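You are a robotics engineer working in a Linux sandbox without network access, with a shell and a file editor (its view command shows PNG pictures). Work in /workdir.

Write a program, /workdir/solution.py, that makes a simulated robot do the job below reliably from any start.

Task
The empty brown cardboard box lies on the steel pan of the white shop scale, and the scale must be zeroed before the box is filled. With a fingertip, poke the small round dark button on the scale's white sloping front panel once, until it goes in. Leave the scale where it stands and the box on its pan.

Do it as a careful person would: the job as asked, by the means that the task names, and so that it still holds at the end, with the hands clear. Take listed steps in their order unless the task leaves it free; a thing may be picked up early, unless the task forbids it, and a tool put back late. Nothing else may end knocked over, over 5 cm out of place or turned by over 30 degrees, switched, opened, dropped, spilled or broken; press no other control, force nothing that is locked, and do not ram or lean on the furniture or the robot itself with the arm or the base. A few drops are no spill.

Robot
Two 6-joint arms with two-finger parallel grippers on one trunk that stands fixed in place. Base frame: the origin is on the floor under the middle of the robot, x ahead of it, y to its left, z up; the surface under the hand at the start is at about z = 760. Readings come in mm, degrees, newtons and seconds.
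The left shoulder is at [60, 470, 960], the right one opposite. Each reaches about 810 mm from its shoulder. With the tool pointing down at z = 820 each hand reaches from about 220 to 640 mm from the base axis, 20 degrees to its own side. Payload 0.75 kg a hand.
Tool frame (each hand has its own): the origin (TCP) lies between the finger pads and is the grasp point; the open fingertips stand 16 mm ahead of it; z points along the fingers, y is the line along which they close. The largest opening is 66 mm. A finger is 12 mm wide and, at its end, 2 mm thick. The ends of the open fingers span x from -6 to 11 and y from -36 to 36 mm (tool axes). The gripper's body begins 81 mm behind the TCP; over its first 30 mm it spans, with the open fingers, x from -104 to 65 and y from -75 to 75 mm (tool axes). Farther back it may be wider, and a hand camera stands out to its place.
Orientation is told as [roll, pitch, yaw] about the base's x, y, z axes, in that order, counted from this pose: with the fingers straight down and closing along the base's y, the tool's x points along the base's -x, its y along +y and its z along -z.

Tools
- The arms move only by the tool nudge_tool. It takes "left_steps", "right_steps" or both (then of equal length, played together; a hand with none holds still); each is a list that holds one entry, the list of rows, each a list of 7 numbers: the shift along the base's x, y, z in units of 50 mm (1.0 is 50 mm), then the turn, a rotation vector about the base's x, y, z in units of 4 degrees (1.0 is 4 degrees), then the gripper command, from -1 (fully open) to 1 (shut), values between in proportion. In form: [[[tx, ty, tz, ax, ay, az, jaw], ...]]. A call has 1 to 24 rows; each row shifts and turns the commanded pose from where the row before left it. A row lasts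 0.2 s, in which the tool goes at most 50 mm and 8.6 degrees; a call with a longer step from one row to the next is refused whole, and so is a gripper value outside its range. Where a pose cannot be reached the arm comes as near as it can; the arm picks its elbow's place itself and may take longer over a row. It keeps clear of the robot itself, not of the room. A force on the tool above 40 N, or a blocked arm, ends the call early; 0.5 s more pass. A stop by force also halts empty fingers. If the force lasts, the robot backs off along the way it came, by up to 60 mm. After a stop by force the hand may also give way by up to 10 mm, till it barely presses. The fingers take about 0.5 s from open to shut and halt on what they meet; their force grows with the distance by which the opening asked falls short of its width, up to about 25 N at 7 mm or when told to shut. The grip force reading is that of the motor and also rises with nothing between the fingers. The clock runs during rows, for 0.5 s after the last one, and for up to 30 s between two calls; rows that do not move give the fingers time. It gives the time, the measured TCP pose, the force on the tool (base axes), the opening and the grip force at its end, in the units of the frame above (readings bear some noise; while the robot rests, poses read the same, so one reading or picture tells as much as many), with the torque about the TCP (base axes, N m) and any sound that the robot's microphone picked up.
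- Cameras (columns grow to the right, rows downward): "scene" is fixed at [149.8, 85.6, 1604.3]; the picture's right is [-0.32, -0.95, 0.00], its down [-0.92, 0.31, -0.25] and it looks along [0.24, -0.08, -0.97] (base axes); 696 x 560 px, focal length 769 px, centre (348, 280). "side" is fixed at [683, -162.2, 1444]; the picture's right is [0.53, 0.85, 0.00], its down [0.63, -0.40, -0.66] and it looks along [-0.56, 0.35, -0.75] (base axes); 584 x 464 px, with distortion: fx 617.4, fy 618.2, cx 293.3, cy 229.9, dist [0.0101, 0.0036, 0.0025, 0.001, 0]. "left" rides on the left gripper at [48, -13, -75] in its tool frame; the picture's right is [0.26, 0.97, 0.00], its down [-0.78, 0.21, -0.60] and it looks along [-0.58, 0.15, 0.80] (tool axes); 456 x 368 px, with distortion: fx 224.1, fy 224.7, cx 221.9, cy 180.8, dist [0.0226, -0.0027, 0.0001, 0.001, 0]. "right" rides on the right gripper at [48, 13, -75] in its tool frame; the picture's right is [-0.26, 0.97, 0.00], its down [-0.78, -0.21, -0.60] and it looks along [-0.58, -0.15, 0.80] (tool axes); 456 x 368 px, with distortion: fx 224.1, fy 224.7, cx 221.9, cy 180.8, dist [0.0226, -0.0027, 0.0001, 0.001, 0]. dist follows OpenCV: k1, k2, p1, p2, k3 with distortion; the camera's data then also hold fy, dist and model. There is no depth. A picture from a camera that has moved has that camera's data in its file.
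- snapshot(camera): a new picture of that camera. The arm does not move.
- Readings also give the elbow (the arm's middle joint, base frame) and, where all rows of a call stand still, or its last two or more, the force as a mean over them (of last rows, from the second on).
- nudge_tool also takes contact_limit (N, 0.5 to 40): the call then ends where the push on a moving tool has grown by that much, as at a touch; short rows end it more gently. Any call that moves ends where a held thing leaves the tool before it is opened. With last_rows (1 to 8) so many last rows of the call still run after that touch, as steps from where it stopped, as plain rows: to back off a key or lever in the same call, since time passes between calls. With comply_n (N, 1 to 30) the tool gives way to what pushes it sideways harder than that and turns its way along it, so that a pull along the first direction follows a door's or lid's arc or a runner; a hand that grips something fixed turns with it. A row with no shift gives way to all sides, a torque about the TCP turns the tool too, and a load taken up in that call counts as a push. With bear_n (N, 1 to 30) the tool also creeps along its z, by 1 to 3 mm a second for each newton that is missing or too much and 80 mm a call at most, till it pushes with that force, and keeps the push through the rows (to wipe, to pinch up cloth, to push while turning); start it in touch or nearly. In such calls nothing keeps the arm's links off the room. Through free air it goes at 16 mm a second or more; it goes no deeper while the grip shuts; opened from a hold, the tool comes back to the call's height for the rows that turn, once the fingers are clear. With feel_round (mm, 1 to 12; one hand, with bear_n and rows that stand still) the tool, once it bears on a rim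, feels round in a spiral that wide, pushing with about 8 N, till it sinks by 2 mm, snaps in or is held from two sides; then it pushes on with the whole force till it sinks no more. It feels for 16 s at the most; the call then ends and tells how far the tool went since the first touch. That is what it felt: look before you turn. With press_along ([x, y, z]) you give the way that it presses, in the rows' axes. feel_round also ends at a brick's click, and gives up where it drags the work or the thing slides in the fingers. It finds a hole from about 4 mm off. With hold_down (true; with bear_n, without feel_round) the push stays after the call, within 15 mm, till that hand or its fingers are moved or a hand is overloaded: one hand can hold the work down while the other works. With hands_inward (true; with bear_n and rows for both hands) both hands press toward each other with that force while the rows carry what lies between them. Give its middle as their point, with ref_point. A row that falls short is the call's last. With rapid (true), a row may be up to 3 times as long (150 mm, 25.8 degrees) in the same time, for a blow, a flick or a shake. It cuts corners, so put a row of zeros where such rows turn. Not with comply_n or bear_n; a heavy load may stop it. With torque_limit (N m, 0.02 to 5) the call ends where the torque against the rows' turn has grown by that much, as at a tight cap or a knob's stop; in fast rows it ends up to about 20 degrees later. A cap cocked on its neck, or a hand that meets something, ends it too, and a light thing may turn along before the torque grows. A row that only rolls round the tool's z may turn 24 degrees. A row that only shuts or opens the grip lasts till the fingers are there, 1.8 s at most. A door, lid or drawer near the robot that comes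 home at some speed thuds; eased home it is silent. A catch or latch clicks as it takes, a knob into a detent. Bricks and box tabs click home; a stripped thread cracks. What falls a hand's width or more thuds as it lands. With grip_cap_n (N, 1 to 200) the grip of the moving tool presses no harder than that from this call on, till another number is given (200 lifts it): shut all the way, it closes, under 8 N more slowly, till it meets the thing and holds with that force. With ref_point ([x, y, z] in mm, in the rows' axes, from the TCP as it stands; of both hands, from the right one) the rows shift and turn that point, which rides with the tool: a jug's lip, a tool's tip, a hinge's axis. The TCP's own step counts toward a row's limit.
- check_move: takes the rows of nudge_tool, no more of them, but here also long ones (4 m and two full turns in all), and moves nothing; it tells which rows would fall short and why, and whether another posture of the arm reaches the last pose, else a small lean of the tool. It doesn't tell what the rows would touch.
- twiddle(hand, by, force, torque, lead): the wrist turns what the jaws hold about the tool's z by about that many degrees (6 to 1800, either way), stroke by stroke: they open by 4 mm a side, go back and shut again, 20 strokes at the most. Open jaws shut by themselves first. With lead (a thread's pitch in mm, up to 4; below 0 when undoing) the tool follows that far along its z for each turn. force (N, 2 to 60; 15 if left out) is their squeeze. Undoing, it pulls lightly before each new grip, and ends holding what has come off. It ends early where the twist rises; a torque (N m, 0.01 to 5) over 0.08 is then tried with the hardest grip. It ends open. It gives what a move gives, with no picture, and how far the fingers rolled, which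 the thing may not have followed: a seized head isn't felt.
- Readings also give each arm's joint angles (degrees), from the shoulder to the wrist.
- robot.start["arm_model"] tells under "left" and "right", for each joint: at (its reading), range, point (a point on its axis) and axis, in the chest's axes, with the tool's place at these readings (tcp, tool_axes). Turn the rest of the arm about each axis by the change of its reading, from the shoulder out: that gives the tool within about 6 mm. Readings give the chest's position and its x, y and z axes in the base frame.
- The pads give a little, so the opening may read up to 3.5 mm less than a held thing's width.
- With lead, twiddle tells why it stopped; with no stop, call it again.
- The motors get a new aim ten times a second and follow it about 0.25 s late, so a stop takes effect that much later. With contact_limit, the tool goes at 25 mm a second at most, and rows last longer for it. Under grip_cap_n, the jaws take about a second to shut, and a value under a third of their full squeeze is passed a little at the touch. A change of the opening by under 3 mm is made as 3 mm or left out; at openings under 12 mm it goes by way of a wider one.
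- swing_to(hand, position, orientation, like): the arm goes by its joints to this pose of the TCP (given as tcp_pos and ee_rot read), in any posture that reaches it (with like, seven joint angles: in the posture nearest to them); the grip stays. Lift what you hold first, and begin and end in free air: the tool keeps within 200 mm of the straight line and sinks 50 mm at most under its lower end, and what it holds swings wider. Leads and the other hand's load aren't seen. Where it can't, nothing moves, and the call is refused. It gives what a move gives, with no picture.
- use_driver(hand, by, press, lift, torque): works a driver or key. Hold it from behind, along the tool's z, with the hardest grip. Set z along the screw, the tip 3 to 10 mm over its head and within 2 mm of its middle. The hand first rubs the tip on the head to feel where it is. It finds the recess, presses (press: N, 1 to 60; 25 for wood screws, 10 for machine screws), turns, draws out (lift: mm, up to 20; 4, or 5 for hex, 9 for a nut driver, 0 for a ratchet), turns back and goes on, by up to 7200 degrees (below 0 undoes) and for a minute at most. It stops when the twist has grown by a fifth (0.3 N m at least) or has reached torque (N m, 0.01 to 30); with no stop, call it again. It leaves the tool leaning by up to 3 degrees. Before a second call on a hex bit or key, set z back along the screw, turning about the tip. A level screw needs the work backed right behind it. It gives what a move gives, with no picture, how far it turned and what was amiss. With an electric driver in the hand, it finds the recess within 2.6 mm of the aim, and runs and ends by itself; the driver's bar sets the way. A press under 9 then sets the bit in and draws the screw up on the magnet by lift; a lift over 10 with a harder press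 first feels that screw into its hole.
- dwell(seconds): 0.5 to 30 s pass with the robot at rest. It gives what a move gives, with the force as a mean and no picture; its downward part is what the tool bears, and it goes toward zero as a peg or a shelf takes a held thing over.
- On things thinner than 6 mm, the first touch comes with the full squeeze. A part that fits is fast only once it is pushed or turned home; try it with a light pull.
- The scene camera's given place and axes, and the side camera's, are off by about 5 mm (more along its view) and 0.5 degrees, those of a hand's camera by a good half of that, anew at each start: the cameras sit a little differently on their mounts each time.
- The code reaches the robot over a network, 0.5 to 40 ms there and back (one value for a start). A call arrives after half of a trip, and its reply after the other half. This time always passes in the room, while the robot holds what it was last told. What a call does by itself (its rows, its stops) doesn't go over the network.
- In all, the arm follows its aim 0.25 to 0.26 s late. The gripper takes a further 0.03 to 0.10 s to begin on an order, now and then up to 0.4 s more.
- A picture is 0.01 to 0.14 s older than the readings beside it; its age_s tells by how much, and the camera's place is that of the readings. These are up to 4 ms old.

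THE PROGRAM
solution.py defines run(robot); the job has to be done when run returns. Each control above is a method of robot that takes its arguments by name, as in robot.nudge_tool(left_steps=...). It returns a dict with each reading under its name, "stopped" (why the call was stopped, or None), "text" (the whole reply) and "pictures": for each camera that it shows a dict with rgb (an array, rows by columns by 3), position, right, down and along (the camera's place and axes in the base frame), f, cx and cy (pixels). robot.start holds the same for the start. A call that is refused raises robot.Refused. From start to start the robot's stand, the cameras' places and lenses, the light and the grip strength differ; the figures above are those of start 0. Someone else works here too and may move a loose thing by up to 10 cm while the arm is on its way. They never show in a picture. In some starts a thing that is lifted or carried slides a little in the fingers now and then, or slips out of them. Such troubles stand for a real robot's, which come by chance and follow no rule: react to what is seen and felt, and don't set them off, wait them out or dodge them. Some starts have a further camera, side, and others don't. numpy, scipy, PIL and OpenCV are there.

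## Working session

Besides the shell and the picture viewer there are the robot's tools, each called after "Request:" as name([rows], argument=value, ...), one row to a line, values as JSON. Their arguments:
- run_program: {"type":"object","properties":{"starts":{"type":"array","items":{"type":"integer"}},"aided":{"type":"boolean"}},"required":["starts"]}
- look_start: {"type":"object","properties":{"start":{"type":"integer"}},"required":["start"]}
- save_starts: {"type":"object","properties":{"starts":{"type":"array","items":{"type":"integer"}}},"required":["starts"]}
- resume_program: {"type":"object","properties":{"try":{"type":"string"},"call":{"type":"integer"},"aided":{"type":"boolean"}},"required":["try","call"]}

Start 0 reads:
t: 0.0
left_tcp_pos: [368.6, 198.0, 1018.4]
left_ee_rot: [0.5, 0.5, -0.1]
left_force: [-0.4, 0.1, 0.1]
left_wrist_torque: [0.07, 0.01, -0.02]
left_opening: 66.0
left_gripper_force: 0.1
left_joint angles: [41.4, 10.8, 0.0, 84.1, 0.0, 85.8, 41.3]
left_elbow: [146.2, 394.0, 1244.0]
right_tcp_pos: [320.9, -151.1, 1064.3]
right_ee_rot: [-0.1, 0.2, 0.0]
right_force: [0.3, 0.8, 1.2]
right_wrist_torque: [0.01, -0.02, 0.0]
right_opening: 66.0
right_gripper_force: 0.1
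right_joint angles: [50.7, 10.6, 0.0, 75.6, 0.1, 94.0, 50.7]
right_elbow: [132.1, -382.1, 1244.0]
chest position: [-0.0, 0.1, 960.0]
chest axes: [[1.0, -0.0002, 0.0], [0.0002, 1.0, 0.0], [0.0, 0.0, 1.0]]
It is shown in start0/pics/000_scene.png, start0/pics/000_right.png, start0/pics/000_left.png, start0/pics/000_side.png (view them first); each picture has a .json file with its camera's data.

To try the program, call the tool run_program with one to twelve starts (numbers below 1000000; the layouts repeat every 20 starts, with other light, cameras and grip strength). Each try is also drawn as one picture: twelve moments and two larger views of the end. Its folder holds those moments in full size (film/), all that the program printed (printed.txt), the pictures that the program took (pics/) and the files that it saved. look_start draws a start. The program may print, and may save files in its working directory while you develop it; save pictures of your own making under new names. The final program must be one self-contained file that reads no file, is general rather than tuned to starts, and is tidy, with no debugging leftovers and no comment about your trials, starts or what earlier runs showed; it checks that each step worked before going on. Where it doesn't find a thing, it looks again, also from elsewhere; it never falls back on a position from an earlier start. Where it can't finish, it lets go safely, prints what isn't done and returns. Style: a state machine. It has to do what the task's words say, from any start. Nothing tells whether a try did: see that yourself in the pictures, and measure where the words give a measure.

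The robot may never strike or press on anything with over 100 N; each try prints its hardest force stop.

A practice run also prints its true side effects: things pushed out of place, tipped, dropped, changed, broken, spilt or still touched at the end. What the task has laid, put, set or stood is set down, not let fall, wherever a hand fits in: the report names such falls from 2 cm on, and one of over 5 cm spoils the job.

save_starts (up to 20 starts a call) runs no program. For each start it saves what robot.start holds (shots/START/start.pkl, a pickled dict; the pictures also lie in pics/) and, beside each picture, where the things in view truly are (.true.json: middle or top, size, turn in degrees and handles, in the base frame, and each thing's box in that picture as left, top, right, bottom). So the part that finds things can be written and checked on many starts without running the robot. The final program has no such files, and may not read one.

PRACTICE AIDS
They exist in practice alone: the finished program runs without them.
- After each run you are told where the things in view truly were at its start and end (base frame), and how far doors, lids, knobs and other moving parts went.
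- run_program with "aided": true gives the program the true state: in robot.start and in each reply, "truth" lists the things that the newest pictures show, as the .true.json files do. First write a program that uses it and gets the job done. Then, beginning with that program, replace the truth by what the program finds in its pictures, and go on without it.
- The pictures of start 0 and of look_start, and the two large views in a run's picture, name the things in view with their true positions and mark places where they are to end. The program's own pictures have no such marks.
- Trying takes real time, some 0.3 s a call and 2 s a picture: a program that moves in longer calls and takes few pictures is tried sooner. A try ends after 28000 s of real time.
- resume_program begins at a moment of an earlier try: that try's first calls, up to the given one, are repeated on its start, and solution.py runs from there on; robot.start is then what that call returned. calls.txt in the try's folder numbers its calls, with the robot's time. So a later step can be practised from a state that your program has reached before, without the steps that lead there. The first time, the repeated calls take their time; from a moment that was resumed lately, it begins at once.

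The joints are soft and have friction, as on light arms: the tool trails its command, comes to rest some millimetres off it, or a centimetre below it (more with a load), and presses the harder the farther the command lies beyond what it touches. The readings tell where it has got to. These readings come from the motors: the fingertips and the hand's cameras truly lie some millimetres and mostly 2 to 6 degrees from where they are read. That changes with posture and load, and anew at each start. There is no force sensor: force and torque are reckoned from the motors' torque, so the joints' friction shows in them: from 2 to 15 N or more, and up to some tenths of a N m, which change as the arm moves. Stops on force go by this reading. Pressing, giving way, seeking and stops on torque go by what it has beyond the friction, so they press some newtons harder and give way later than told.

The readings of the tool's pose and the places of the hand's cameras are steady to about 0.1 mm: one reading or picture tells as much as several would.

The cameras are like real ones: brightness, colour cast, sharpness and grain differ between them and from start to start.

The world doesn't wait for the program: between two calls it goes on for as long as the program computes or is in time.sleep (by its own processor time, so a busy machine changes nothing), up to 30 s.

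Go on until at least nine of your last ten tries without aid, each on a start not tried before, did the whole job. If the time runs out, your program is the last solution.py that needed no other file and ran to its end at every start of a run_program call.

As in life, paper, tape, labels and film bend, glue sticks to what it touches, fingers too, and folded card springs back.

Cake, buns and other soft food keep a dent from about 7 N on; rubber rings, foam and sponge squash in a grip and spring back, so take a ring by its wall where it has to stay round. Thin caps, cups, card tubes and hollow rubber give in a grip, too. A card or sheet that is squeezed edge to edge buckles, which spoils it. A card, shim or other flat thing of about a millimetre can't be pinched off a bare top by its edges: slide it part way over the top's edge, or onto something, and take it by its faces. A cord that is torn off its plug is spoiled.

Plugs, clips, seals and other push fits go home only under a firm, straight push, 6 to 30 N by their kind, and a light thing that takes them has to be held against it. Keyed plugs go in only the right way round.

```bash
cd /workdir; ls -laR . | head -50; cat start0/pics/*.json
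```

```text
.:
total 16
drwxr-xr-x  4 agent agent 4096 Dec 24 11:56 .
drwxr-xr-x 22 root  root  4096 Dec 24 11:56 ..
drwxr-xr-x  2 agent agent 4096 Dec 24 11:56 pics
drwxr-xr-x  3 agent agent 4096 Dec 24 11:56 start0

./pics:
total 8
drwxr-xr-x 2 agent agent 4096 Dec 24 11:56 .
drwxr-xr-x 4 agent agent 4096 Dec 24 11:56 ..

./start0:
total 12
drwxr-xr-x 3 agent agent 4096 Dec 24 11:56 .
drwxr-xr-x 4 agent agent 4096 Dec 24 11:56 ..
drwxr-xr-x 2 agent agent 4096 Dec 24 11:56 pics

./start0/pics:
total 1388
drwxr-xr-x 2 agent agent   4096 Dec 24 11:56 .
drwxr-xr-x 3 agent agent   4096 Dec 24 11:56 ..
-rw-r--r-- 1 agent agent    272 Jan  1  1970 000_left.json
-rw-r--r-- 1 agent agent 238880 Jan  1  1970 000_left.png
-rw-r--r-- 1 agent agent    276 Jan  1  1970 000_right.json
-rw-r--r-- 1 agent agent 215884 Jan  1  1970 000_right.png
-rw-r--r-- 1 agent agent    196 Jan  1  1970 000_scene.json
-rw-r--r-- 1 agent agent 520112 Jan  1  1970 000_scene.png
-rw-r--r-- 1 agent agent    272 Jan  1  1970 000_side.json
-rw-r--r-- 1 agent agent 414678 Jan  1  1970 000_side.png
{"position": [321.2, 185.1, 1093.2], "right": [-0.2542, 0.9671, 0.0109], "down": [0.7812, 0.1987, 0.5918], "along": [0.5701, 0.1591, -0.806], "f": 224.1, "cx": 221.9, "cy": 180.8, "fy": 224.7, "dist": [0.0226, -0.0027, 0.0001, 0.001, 0], "model": "radial", "age_s": 0.024}{"position": [273.4, -137.5, 1138.7], "right": [0.2564, 0.9666, -0.0014], "down": [0.7776, -0.2054, 0.5944], "along": [0.5742, -0.1535, -0.8042], "f": 224.1, "cx": 221.9, "cy": 180.8, "fy": 224.7, "dist": [0.0226, -0.0027, 0.0001, 0.001, 0], "model": "radial", "age_s": 0.034}{"position": [149.8, 85.6, 1604.3], "right": [-0.3161, -0.9487, 0.0], "down": [-0.9183, 0.3059, -0.2512], "along": [0.2383, -0.0794, -0.9679], "f": 769.3, "cx": 348.0, "cy":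 280.0, "age_s": 0.022}{"position": [683.0, -162.2, 1444.0], "right": [0.5298, 0.8481, 0.0], "down": [0.6337, -0.3958, -0.6646], "along": [-0.5637, 0.3521, -0.7472], "f": 617.4, "cx": 293.3, "cy": 229.9, "fy": 618.2, "dist": [0.0101, 0.0036, 0.0025, 0.001, 0], "model": "radial", "age_s": 0.029}
```

View /workdir/start0/pics/000_scene.png

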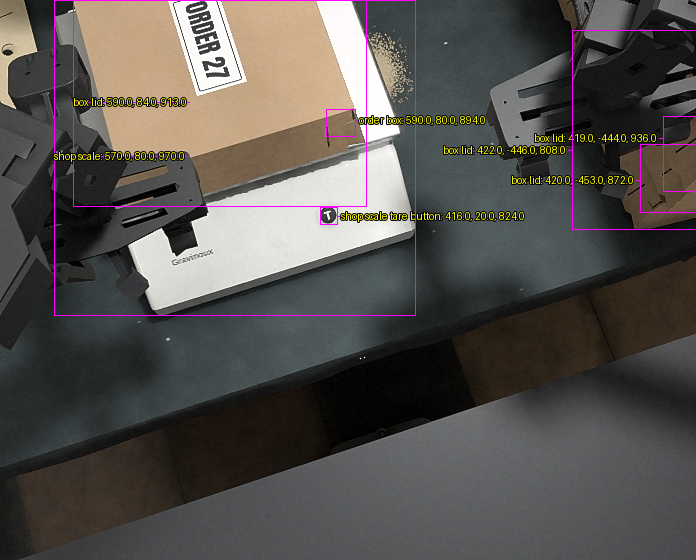

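View /workdir/start0/pics/000_side.png

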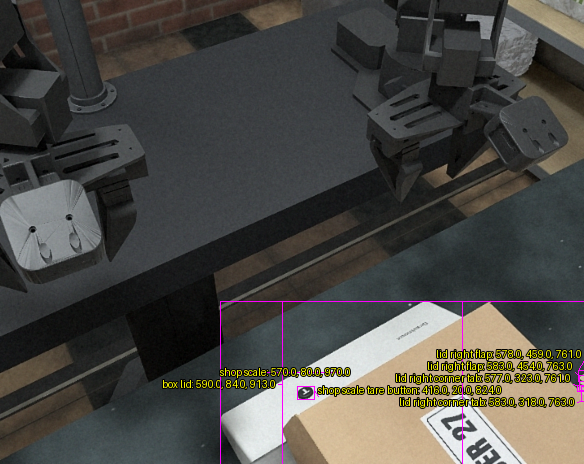

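View /workdir/start0/pics/000_left.png

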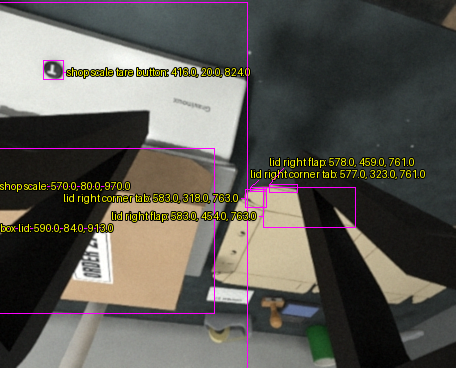

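View /workdir/start0/pics/000_right.png

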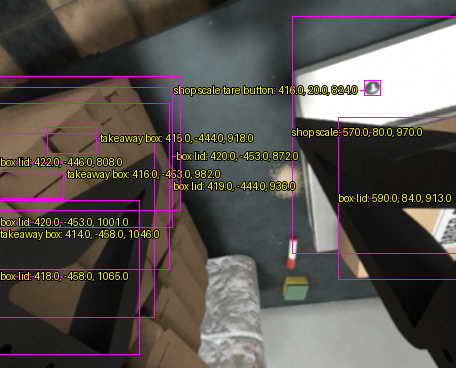

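Request:
save_starts(starts=[0,1,2,3,4,5,6,7,8,9,10,11,12,13,14,15,16,17,18,19])

```text
shots/0: start.pkl, pics/000_scene.true.json, pics/000_right.true.json, pics/000_left.true.json, pics/000_side.true.json
shots/1: start.pkl, pics/000_scene.true.json, pics/000_right.true.json, pics/000_left.true.json, pics/000_side.true.json
shots/2: start.pkl, pics/000_scene.true.json, pics/000_right.true.json, pics/000_left.true.json, pics/000_side.true.json
shots/3: start.pkl, pics/000_scene.true.json, pics/000_right.true.json, pics/000_left.true.json, pics/000_side.true.json
shots/4: start.pkl, pics/000_scene.true.json, pics/000_right.true.json, pics/000_left.true.json, pics/000_side.true.json
shots/5: start.pkl, pics/000_scene.true.json, pics/000_right.true.json, pics/000_left.true.json, pics/000_side.true.json
shots/6: start.pkl, pics/000_scene.true.json, pics/000_right.true.json, pics/000_left.true.json, pics/000_side.true.json
shots/7: start.pkl, pics/000_scene.true.json, pics/000_right.true.json, pics/000_left.true.json, pics/000_side.true.json
shots/8: start.pkl, pics/000_scene.true.json, pics/000_right.true.json, pics/000_left.true.json, pics/000_side.true.json
shots/9: start.pkl, pics/000_scene.true.json, pics/000_right.true.json, pics/000_left.true.json, pics/000_side.true.json
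shots/10: start.pkl, pics/000_scene.true.json, pics/000_right.true.json, pics/000_left.true.json, pics/000_side.true.json
shots/11: start.pkl, pics/000_scene.true.json, pics/000_right.true.json, pics/000_left.true.json, pics/000_side.true.json
shots/12: start.pkl, pics/000_scene.true.json, pics/000_right.true.json, pics/000_left.true.json, pics/000_side.true.json
shots/13: start.pkl, pics/000_scene.true.json, pics/000_right.true.json, pics/000_left.true.json, pics/000_side.true.json
shots/14: start.pkl, pics/000_scene.true.json, pics/000_right.true.json, pics/000_left.true.json, pics/000_side.true.json
shots/15: start.pkl, pics/000_scene.true.json, pics/000_right.true.json, pics/000_left.true.json, pics/000_side.true.json
shots/16: start.pkl, pics/000_scene.true.json, pics/000_right.true.json, pics/000_left.true.json, pics/000_side.true.json
shots/17: start.pkl, pics/000_scene.true.json, pics/000_right.true.json, pics/000_left.true.json, pics/000_side.true.json
shots/18: start.pkl, pics/000_scene.true.json, pics/000_right.true.json, pics/000_left.true.json, pics/000_side.true.json
shots/19: start.pkl, pics/000_scene.true.json, pics/000_right.true.json, pics/000_left.true.json, pics/000_side.true.json
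```

```bash
cd /workdir; ls shots/0 shots/0/pics; cat shots/0/pics/000_scene.true.json; python3 -c "
import pickle,pprint
s=pickle.load(open('shots/0/start.pkl','rb'))
for k,v in s.items():
    if k=='pictures':
        for c,p in v.items(): print(c,{a:(b if a!='rgb' else b.shape) for a,b in p.items()})
    else: print(k); pprint.pprint(v,width=200)
"; python3 -c "import cv2,scipy,numpy,sys;print(cv2.__version__,scipy.__version__,numpy.__version__,sys.version)"; nproc; pip list 2>/dev/null
```

```text
shots/0:
pics
start.pkl

shots/0/pics:
000_left.json
000_left.png
000_left.true.json
000_right.json
000_right.png
000_right.true.json
000_scene.json
000_scene.png
000_scene.true.json
000_side.json
000_side.png
000_side.true.json
{"time_s": 0.0, "things": [{"name": "shop scale tare button", "centre": [416.0, 20.0, 824.0], "handles": [[416.0, 20.0, 826.0]], "moves": "slides", "axis": [0.51, 0.0, -0.86], "now": -0.0, "shut_open": [0.0, 2.0], "box": [320, 207, 337, 224]}, {"name": "box lid", "centre": [590.0, 84.0, 913.0], "handles": [[590.0, 207.0, 878.0]], "moves": "turns", "axis": [1.0, 0.0, 0.0], "pivot": [590.0, -37.0, 866.0], "now": -0.0, "shut_open": [0.0, 98.0], "box": [73, 0, 366, 206]}, {"name": "order box", "centre": [590.0, 80.0, 894.0], "size": [234.0, 219.0, 58.0], "yaw": -90.0, "tilt": 0, "foot_top_z": [865.0, 923.0], "box": [326, 109, 355, 136]}, {"name": "shop scale", "centre": [570.0, 80.0, 970.0], "size": [320.0, 380.0, 420.0], "yaw": -90.0, "tilt": 0, "foot_top_z": [760.0, 1180.0], "box": [54, 0, 415, 315]}, {"name": "box lid", "centre": [418.0, -458.0, 1065.0], "handles": [[542.0, -465.0, 1030.0]], "moves": "turns", "axis": [-0.05, -1.0, 0.0], "pivot": [298.0, -452.0, 1018.0], "now": -0.0, "shut_open": [0.0, 98.0]}, {"name": "box lid", "centre": [420.0, -453.0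, 1001.0], "handles": [[545.0, -462.0, 966.0]], "moves": "turns", "axis": [-0.07, -1.0, 0.0], "pivot": [300.0, -445.0, 954.0], "now": -0.0, "shut_open": [0.0, 98.0]}, {"name": "takeaway box", "centre": [414.0, -458.0, 1046.0], "size": [234.0, 219.0, 58.0], "yaw": 177.0, "tilt": 0, "foot_top_z": [1017.0, 1075.0]}, {"name": "box lid", "centre": [419.0, -444.0, 936.0], "handles": [[543.0, -451.0, 901.0]], "moves": "turns", "axis": [-0.05, -1.0, 0.0], "pivot": [299.0, -438.0, 890.0], "now": -0.0, "shut_open": [0.0, 98.0], "box": [663, 116, 696, 191]}, {"name": "takeaway box", "centre": [416.0, -453.0, 982.0], "size": [234.0, 219.0, 58.0], "yaw": 176.0, "tilt": 0, "foot_top_z": [953.0, 1011.0]}, {"name": "takeaway box", "centre": [415.0, -444.0, 918.0], "size": [234.0, 219.0, 58.0], "yaw": 177.0, "tilt": 0, "foot_top_z": [889.0, 947.0]}, {"name": "lid right corner tab", "centre": [577.0, 323.0, 761.0], "handles": [[587.0, 309.0, 761.0]], "moves": "turns", "axis": [-0.96, -0.26, 0.0], "pivot": [579.0, 340.0, 761.0], "now": 0.0, "shut_open": [85.0, 0.0]}, {"name": "lid right corner tab", "centre": [583.0, 318.0, 763.0], "handles": [[593.0, 304.0, 763.0]], "moves": "turns", "axis": [-0.96, -0.27, 0.0], "pivot": [584.0, 335.0, 763.0], "now": 0.0, "shut_open": [85.0, 0.0]}, {"name": "box lid", "centre": [420.0, -453.0, 872.0], "handles": [[543.0, -458.0, 837.0]], "moves": "turns", "axis": [-0.04, -1.0, 0.0], "pivot": [299.0, -449.0, 825.0], "now": -0.0, "shut_open": [0.0, 98.0], "box": [640, 144, 696, 212]}, {"name": "box lid", "centre": [422.0, -446.0, 808.0], "handles": [[545.0, -455.0, 773.0]], "moves": "turns", "axis": [-0.07, -1.0, 0.0], "pivot": [302.0, -438.0, 761.0], "now": -0.0, "shut_open": [0.0, 98.0], "box": [572, 30, 696, 229]}, {"name": "lid right flap", "centre": [583.0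, 454.0, 763.0], "handles": [[562.0, 460.0, 763.0]], "moves": "turns", "axis": [-0.01, 1.0, 0.0], "pivot": [613.0, 461.0, 763.0], "now": 0.0, "shut_open": [73.0, 0.0]}, {"name": "lid right flap", "centre": [578.0, 459.0, 761.0], "handles": [[557.0, 466.0, 761.0]], "moves": "turns", "axis": [0.0, 1.0, 0.0], "pivot": [608.0, 466.0, 761.0], "now": 0.0, "shut_open": [73.0, 0.0]}]}stopped
None
text
('t: 0.0\n'
 'left_tcp_pos: [368.6, 198.0, 1018.4]\n'
 'left_ee_rot: [0.5, 0.5, -0.1]\n'
 'left_force: [-0.4, 0.1, 0.1]\n'
 'left_wrist_torque: [0.07, 0.01, -0.02]\n'
 'left_opening: 66.0\n'
 'left_gripper_force: 0.1\n'
 'left_joint angles: [41.4, 10.8, 0.0, 84.1, 0.0, 85.8, 41.3]\n'
 'left_elbow: [146.2, 394.0, 1244.0]\n'
 'right_tcp_pos: [320.9, -151.1, 1064.3]\n'
 'right_ee_rot: [-0.1, 0.2, 0.0]\n'
 'right_force: [0.3, 0.8, 1.2]\n'
 'right_wrist_torque: [0.01, -0.02, 0.0]\n'
 'right_opening: 66.0\n'
 'right_gripper_force: 0.1\n'
 'right_joint angles: [50.7, 10.6, 0.0, 75.6, 0.1, 94.0, 50.7]\n'
 'right_elbow: [132.1, -382.1, 1244.0]\n'
 'chest position: [-0.0, 0.1, 960.0]\n'
 'chest axes: [[1.0, -0.0002, 0.0], [0.0002, 1.0, 0.0], [0.0, 0.0, 1.0]]')
t
0.0
left_tcp_pos
[368.6, 198.0, 1018.4]
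left_ee_rot
[0.5, 0.5, -0.1]
left_force
[-0.4, 0.1, 0.1]
left_wrist_torque
[0.07, 0.01, -0.02]
left_opening
66.0
left_gripper_force
0.1
left_joint angles
[41.4, 10.8, 0.0, 84.1, 0.0, 85.8, 41.3]
left_elbow
[146.2, 394.0, 1244.0]
right_tcp_pos
[320.9, -151.1, 1064.3]
right_ee_rot
[-0.1, 0.2, 0.0]
right_force
[0.3, 0.8, 1.2]
right_wrist_torque
[0.01, -0.02, 0.0]
right_opening
66.0
right_gripper_force
0.1
right_joint angles
[50.7, 10.6, 0.0, 75.6, 0.1, 94.0, 50.7]
right_elbow
[132.1, -382.1, 1244.0]
chest position
[-0.0, 0.1, 960.0]
chest axes
[[1.0, -0.0002, 0.0], [0.0002, 1.0, 0.0], [0.0, 0.0, 1.0]]
scene {'position': array([ 149.8,   85.6, 1604.3]), 'right': array([-0.3161, -0.9487,  0.    ]), 'down': array([-0.9183,  0.3059, -0.2512]), 'along': array([ 0.2383, -0.0794, -0.9679]), 'f': 769.3, 'cx': 348.0, 'cy': 280.0, 'age_s': 0.022, 'rgb': (560, 696, 3)}
right {'position': array([ 273.4, -137.5, 1138.7]), 'right': array([ 0.2564,  0.9666, -0.0014]), 'down': array([ 0.7776, -0.2054,  0.5944]), 'along': array([ 0.5742, -0.1535, -0.8042]), 'f': 224.1, 'cx': 221.9, 'cy': 180.8, 'fy': 224.7, 'dist': array([ 0.0226, -0.0027,  0.0001,  0.001 ,  0.    ]), 'model': 'radial', 'age_s': 0.034, 'rgb': (368, 456, 3)}
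left {'position': array([ 321.2,  185.1, 1093.2]), 'right': array([-0.2542,  0.9671,  0.0109]), 'down': array([0.7812, 0.1987, 0.5918]), 'along': array([ 0.5701,  0.1591, -0.806 ]), 'f': 224.1, 'cx': 221.9, 'cy': 180.8, 'fy': 224.7, 'dist': array([ 0.0226, -0.0027,  0.0001,  0.001 ,  0.    ]), 'model': 'radial', 'age_s': 0.024, 'rgb': (368, 456, 3)}
side {'position': array([ 683. , -162.2, 1444. ]), 'right': array([0.5298, 0.8481, 0.    ]), 'down': array([ 0.6337, -0.3958, -0.6646]), 'along': array([-0.5637,  0.3521, -0.7472]), 'f': 617.4, 'cx': 293.3, 'cy': 229.9, 'fy': 618.2, 'dist': array([0.0101, 0.0036, 0.0025, 0.001 , 0.    ]), 'model': 'radial', 'age_s': 0.029, 'rgb': (464, 584, 3)}
arm_model
{'left': {'at': [41.4, 10.8, 0.0, 84.11, 0.01, 85.81, 41.29],
          'axis': [[0.0, 0.0, -1.0], [0.6614, 0.7501, 0.0], [0.0, 0.0, 0.0], [0.6614, 0.7501, 0.0], [-0.7473, 0.6589, 0.0855], [0.6613, 0.7501, -0.0001], [0.0094, -0.0082, 0.9999]],
          'point': [[60.0, 470.0, -48.0], [60.0, 470.0, 0.0], [60.0, 470.0, 0.0], [146.0, 394.1, 283.5], [295.5, 262.4, 266.4], [370.2, 196.5, 257.9], [369.2, 197.3, 153.2]],
          'range': [[-175.0, 175.0], [-104.0, 70.0], [0.0, 0.0], [2.0, 178.0], [-175.0, 175.0], [-105.0, 126.0], [-175.0, 175.0]],
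          'slides': [False, False, False, False, False, False, False],
          'tcp': [368.4, 198.1, 58.2],
          'tool_axes': [[-1.0, 0.0011, 0.0087], [0.0012, 1.0, 0.0082], [-0.0086, 0.0082, -0.9999]]},
 'right': {'at': [50.7, 10.56, 0.0, 75.63, 0.13, 94.02, 50.67],
           'axis': [[0.0, 0.0, 1.0], [-0.7738, 0.6334, 0.0], [0.0, 0.0, 0.0], [-0.7738, 0.6334, 0.0], [0.632, 0.7721, 0.0664], [-0.7739, 0.6333, 0.0022], [-0.0041, -0.0015, -1.0]],
           'point': [[60.0, -470.0, -48.1], [60.0, -470.0, 0.0], [60.0, -470.0, 0.0], [131.9, -382.1, 284.0], [258.3, -227.7, 297.3], [321.5, -150.5, 303.9], [321.1, -150.7, 199.2]],
           'range': [[-175.0, 175.0], [-104.0, 70.0], [0.0, 0.0], [2.0, 178.0], [-175.0, 175.0], [-105.0, 126.0], [-175.0, 175.0]],
           'slides': [False, False, False, False, False, False, False],
           'tcp': [320.8, -150.8, 104.2],
           'tool_axes': [[-1.0, 0.0002, 0.0033], [0.0002, 1.0, -0.0015], [-0.0033, -0.0015, -1.0]]}}
4.12.0 1.16.1 2.3.5 3.13.15 (main, Aug  5 2026, 12:25:43) [GCC 15.3.0]
2
```

```bash
cd /workdir; cat > summ.py <<'E'
import pickle,json,glob,sys,numpy as np
for i in map(int,sys.argv[1:]):
    s=pickle.load(open(f'shots/{i}/start.pkl','rb'))
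    th={}
    for f in glob.glob(f'shots/{i}/pics/*.true.json'):
        cam=f.split('_')[-1].split('.')[0]
        for t in json.load(open(f))['things']:
            if t['name'] in('shop scale tare button','shop scale','order box'):
                th.setdefault(t['name'],dict(t,cams=[]))
                if 'box' in t: th[t['name']]['cams'].append(cam)
    b=th.get('shop scale tare button',{});sc=th.get('shop scale',{});ob=th.get('order box',{})
    print(i,list(s['pictures']),'btn',b.get('handles'),b.get('axis'),b.get('cams'),'| sc',sc.get('centre'),sc.get('size'),sc.get('yaw'),'| box',ob.get('centre'),ob.get('size'),ob.get('yaw'))
    print('     L',s['left_tcp_pos'],s['left_ee_rot'],'R',s['right_tcp_pos'],s['right_ee_rot'],s['chest position'], s['pictures']['scene']['position'],s['pictures']['scene']['f'],s['pictures']['left']['f'],s['pictures']['left']['rgb'].shape)
E
python3 summ.py $(seq 0 19)
cat > mont.py <<'E'
import pickle,sys,numpy as np,cv2
cam=sys.argv[1];out=sys.argv[2];ids=list(map(int,sys.argv[3:]))
ims=[]
for i in ids:
    s=pickle.load(open(f'shots/{i}/start.pkl','rb'))
    if cam not in s['pictures']: continue
    im=cv2.resize(s['pictures'][cam]['rgb'],(456,368),interpolation=cv2.INTER_AREA)[:,:,::-1].copy()
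    cv2.putText(im,str(i),(5,25),0,0.9,(0,255,255),2);ims.append(im)
while len(ims)%4: ims.append(np.zeros_like(ims[0]))
cv2.imwrite(out,np.vstack([np.hstack(ims[i:i+4]) for i in range(0,len(ims),4)]))
E
mkdir -p v; for c in scene left right side; do python3 mont.py $c v/$c.png $(seq 0 19); done
```

```text
0 ['scene', 'right', 'left', 'side'] btn [[416.0, 20.0, 826.0]] [0.51, 0.0, -0.86] ['side', 'scene', 'right', 'left'] | sc [570.0, 80.0, 970.0] [320.0, 380.0, 420.0] -90.0 | box [590.0, 80.0, 894.0] [234.0, 219.0, 58.0] -90.0
     L [368.6, 198.0, 1018.4] [0.5, 0.5, -0.1] R [320.9, -151.1, 1064.3] [-0.1, 0.2, 0.0] [-0.0, 0.1, 960.0] [ 149.8   85.6 1604.3] 769.3 224.1 (368, 456, 3)
1 ['scene', 'right', 'left', 'side'] btn [[516.0, 20.0, 826.0]] [0.51, 0.0, -0.86] ['side', 'scene'] | sc [670.0, 80.0, 970.0] [320.0, 380.0, 420.0] -90.0 | box [690.0, 80.0, 894.0] [234.0, 219.0, 58.0] -90.0
     L [330.4, 128.5, 1004.6] [0.6, 0.5, -0.1] R [337.1, -108.1, 1033.6] [-0.6, 0.3, 0.0] [0.1, 0.0, 959.8] [ 178.9    3.4 1589.4] 769.3 224.1 (368, 456, 3)
2 ['scene', 'right', 'left', 'side'] btn [[466.0, 20.0, 826.0]] [0.51, 0.0, -0.86] ['side', 'scene', 'left'] | sc [620.0, 80.0, 970.0] [320.0, 380.0, 420.0] -90.0 | box [640.0, 81.0, 894.0] [234.0, 219.0, 58.0] -90.0
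     L [391.9, 218.1, 1033.3] [0.4, 0.6, -0.1] R [329.7, -128.6, 1030.1] [-0.4, 0.4, -0.3] [-0.1, 0.1, 960.2] [ 146.5   28.9 1595.7] 769.3 224.1 (368, 456, 3)
3 ['scene', 'right', 'left', 'side'] btn [[416.0, 20.0, 826.0]] [0.51, 0.0, -0.86] ['side', 'scene'] | sc [570.0, 80.0, 970.0] [320.0, 380.0, 420.0] -90.0 | box [590.0, 81.0, 894.0] [234.0, 219.0, 58.0] -90.0
     L [330.3, 127.9, 1010.6] [0.6, 0.5, 0.0] R [263.2, -120.3, 1078.2] [-0.6, 0.4, 0.0] [0.2, 0.0, 960.0] [  69.6    5.1 1586.9] 769.3 224.1 (368, 456, 3)
4 ['scene', 'right', 'left', 'side'] btn [[516.0, 20.0, 826.0]] [0.51, 0.0, -0.86] ['side', 'scene'] | sc [670.0, 80.0, 970.0] [320.0, 380.0, 420.0] -90.0 | box None None None
     L [320.3, 151.0, 1028.6] [0.4, 0.4, 0.0] R [319.3, -153.9, 1060.1] [-0.4, 0.3, 0.0] [0.1, -0.0, 960.1] [ 522.9   -6.8 1604.9] 769.3 224.1 (368, 456, 3)
5 ['scene', 'right', 'left', 'side'] btn [[466.0, 20.0, 826.0]] [0.51, 0.0, -0.86] ['side', 'scene', 'left'] | sc [620.0, 80.0, 970.0] [320.0, 380.0, 420.0] -90.0 | box [640.0, 80.0, 894.0] [234.0, 219.0, 58.0] -90.0
     L [361.6, 210.7, 1032.1] [0.4, 0.5, -0.1] R [265.7, -115.3, 1078.1] [-0.6, 0.4, 0.0] [0.0, 0.0, 960.0] [ 102.3   54.4 1582.9] 769.3 224.1 (368, 456, 3)
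6 ['scene', 'right', 'left', 'side'] btn [[416.0, 20.0, 826.0]] [0.51, 0.0, -0.86] ['side', 'scene', 'right', 'left'] | sc [570.0, 80.0, 970.0] [320.0, 380.0, 420.0] -90.0 | box [590.0, 80.0, 894.0] [234.0, 219.0, 58.0] -90.0
     L [319.5, 153.3, 1046.6] [0.6, 0.3, -0.1] R [333.4, -119.2, 1048.0] [-0.5, 0.5, 0.1] [0.0, 0.1, 960.1] [ 278.7  -48.  1617.2] 769.3 224.1 (368, 456, 3)
7 ['scene', 'right', 'left', 'side'] btn [[516.0, 20.0, 826.0]] [0.51, 0.0, -0.86] ['side', 'scene', 'right', 'left'] | sc [670.0, 80.0, 970.0] [320.0, 380.0, 420.0] -90.0 | box [690.0, 81.0, 894.0] [234.0, 219.0, 58.0] -90.0
     L [322.6, 146.5, 1023.0] [0.5, 0.4, -0.1] R [271.4, -102.4, 1066.5] [-0.6, 0.3, 0.1] [-0.0, 0.1, 960.0] [ 513.7  -24.6 1604.8] 769.3 224.1 (368, 456, 3)
8 ['scene', 'right', 'left', 'side'] btn [[466.0, 20.0, 826.0]] [0.51, 0.0, -0.86] ['side', 'scene'] | sc [620.0, 80.0, 970.0] [320.0, 380.0, 420.0] -90.0 | box [640.0, 80.0, 894.0] [234.0, 219.0, 58.0] -90.0
     L [331.1, 126.2, 1019.4] [0.7, 0.4, 0.0] R [275.5, -91.3, 1071.6] [-0.7, 0.3, 0.0] [0.0, 0.0, 960.1] [ 112.7   14.5 1583.5] 769.3 224.1 (368, 456, 3)
9 ['scene', 'right', 'left', 'side'] btn [[416.0, 20.0, 826.0]] [0.51, 0.0, -0.86] ['side', 'scene', 'right'] | sc [570.0, 80.0, 970.0] [320.0, 380.0, 420.0] -90.0 | box [590.0, 80.0, 894.0] [234.0, 219.0, 58.0] -90.0
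     L [323.7, 143.5, 1003.6] [0.6, 0.5, -0.1] R [328.4, -134.2, 1058.2] [-0.1, -0.1, 0.0] [-0.0, -0.1, 960.0] [ 105.   -25.8 1596.6] 769.3 224.1 (368, 456, 3)
10 ['scene', 'right', 'left', 'side'] btn [[516.0, 20.0, 826.0]] [0.51, 0.0, -0.86] ['side', 'scene'] | sc [670.0, 80.0, 970.0] [320.0, 380.0, 420.0] -90.0 | box [690.0, 81.0, 894.0] [234.0, 219.0, 58.0] -90.0
     L [320.9, 150.4, 1009.9] [0.5, 0.4, 0.0] R [324.5, -142.1, 1007.9] [-0.5, 0.3, 0.1] [-0.1, -0.2, 959.9] [ 623.9  -14.3 1572.7] 769.3 224.1 (368, 456, 3)
11 ['scene', 'right', 'left', 'side'] btn [[466.0, 20.0, 826.0]] [0.51, 0.0, -0.86] ['side', 'scene'] | sc [620.0, 80.0, 970.0] [320.0, 380.0, 420.0] -90.0 | box [640.0, 80.0, 894.0] [234.0, 219.0, 58.0] -90.0
     L [358.5, 215.3, 1019.0] [0.4, 0.5, 0.0] R [390.1, -144.8, 973.6] [-0.7, 0.8, 0.2] [-0.1, 0.0, 959.9] [ 192.6  -12.7 1604.8] 769.3 224.1 (368, 456, 3)
12 ['scene', 'right', 'left', 'side'] btn [[466.0, 20.0, 826.0]] [0.51, 0.0, -0.86] ['side', 'scene'] | sc [620.0, 80.0, 970.0] [320.0, 380.0, 420.0] -90.0 | box [640.0, 81.0, 894.0] [234.0, 219.0, 58.0] -90.0
     L [367.7, 199.4, 1005.5] [0.5, 0.5, -0.1] R [322.4, -146.6, 1038.3] [-0.3, 0.4, 0.1] [-0.0, 0.1, 960.1] [ 263.6  -30.9 1614.4] 769.3 224.1 (368, 456, 3)
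13 ['scene', 'right', 'left', 'side'] btn [[466.0, 20.0, 826.0]] [0.51, 0.0, -0.86] ['side', 'scene', 'left'] | sc [620.0, 80.0, 970.0] [320.0, 380.0, 420.0] -90.0 | box [640.0, 81.0, 894.0] [234.0, 219.0, 58.0] -90.0
     L [374.2, 185.9, 1001.9] [0.4, 0.4, -0.1] R [323.5, -142.6, 1020.1] [-0.4, 0.5, 0.1] [-0.2, 0.1, 959.8] [ 181.8    6.1 1603.5] 769.3 224.1 (368, 456, 3)
14 ['scene', 'right', 'left', 'side'] btn [[466.0, 20.0, 826.0]] [0.51, 0.0, -0.86] ['side', 'scene', 'left'] | sc [620.0, 80.0, 970.0] [320.0, 380.0, 420.0] -90.0 | box None None None
     L [371.7, 191.1, 1004.5] [0.4, 0.6, 0.0] R [330.4, -129.3, 1021.0] [-0.2, 0.1, -0.3] [0.1, 0.0, 960.2] [ 107.4  148.9 1570.5] 769.3 224.1 (368, 456, 3)
15 ['scene', 'right', 'left', 'side'] btn [[466.0, 20.0, 826.0]] [0.51, 0.0, -0.86] ['side', 'scene'] | sc [620.0, 80.0, 970.0] [320.0, 380.0, 420.0] -90.0 | box [640.0, 80.0, 894.0] [234.0, 219.0, 58.0] -90.0
     L [304.0, 181.9, 1075.1] [0.5, 0.4, -0.1] R [340.0, -97.0, 973.1] [-0.9, 0.6, 0.0] [-0.1, 0.1, 960.0] [  78.1  129.5 1566.3] 769.3 224.1 (368, 456, 3)
16 ['scene', 'right', 'left', 'side'] btn [[466.0, 20.0, 826.0]] [0.51, 0.0, -0.86] ['side', 'scene'] | sc [620.0, 80.0, 970.0] [320.0, 380.0, 420.0] -90.0 | box [640.0, 81.0, 894.0] [234.0, 219.0, 58.0] -90.0
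     L [320.8, 150.9, 1038.6] [0.5, 0.4, 0.0] R [264.6, -119.1, 1072.4] [-0.6, 0.3, 0.1] [-0.0, 0.0, 959.9] [  69.3  -30.3 1564.9] 769.3 224.1 (368, 456, 3)
17 ['scene', 'right', 'left', 'side'] btn [[466.0, 20.0, 826.0]] [0.51, 0.0, -0.86] ['side', 'scene', 'right', 'left'] | sc [620.0, 80.0, 970.0] [320.0, 380.0, 420.0] -90.0 | box [640.0, 80.0, 894.0] [234.0, 219.0, 58.0] -90.0
     L [375.4, 184.8, 1017.8] [0.5, 0.4, -0.1] R [375.0, -181.9, 1005.8] [-0.5, 0.6, 0.2] [-0.1, 0.1, 960.0] [  66.3  -30.1 1565.4] 769.3 224.1 (368, 456, 3)
18 ['scene', 'right', 'left', 'side'] btn [[466.0, 20.0, 826.0]] [0.51, 0.0, -0.86] ['side', 'scene', 'left'] | sc [620.0, 80.0, 970.0] [320.0, 380.0, 420.0] -90.0 | box [640.0, 81.0, 894.0] [234.0, 219.0, 58.0] -90.0
     L [390.3, 149.9, 972.8] [0.6, 0.6, 0.0] R [272.2, -99.3, 1058.5] [-0.6, 0.5, 0.1] [-0.2, 0.0, 959.9] [ 112.2   47.2 1583. ] 769.3 224.1 (368, 456, 3)
19 ['scene', 'right', 'left', 'side'] btn [[466.0, 20.0, 826.0]] [0.51, 0.0, -0.86] ['side', 'scene'] | sc [620.0, 80.0, 970.0] [320.0, 380.0, 420.0] -90.0 | box [640.0, 80.0, 894.0] [234.0, 219.0, 58.0] -90.0
     L [332.7, 121.8, 1030.1] [0.7, 0.5, -0.1] R [340.9, -96.3, 1045.1] [-0.4, 0.5, 0.1] [-0.0, -0.0, 960.1] [  73.5   54.8 1566.8] 769.3 224.1 (368, 456, 3)
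```

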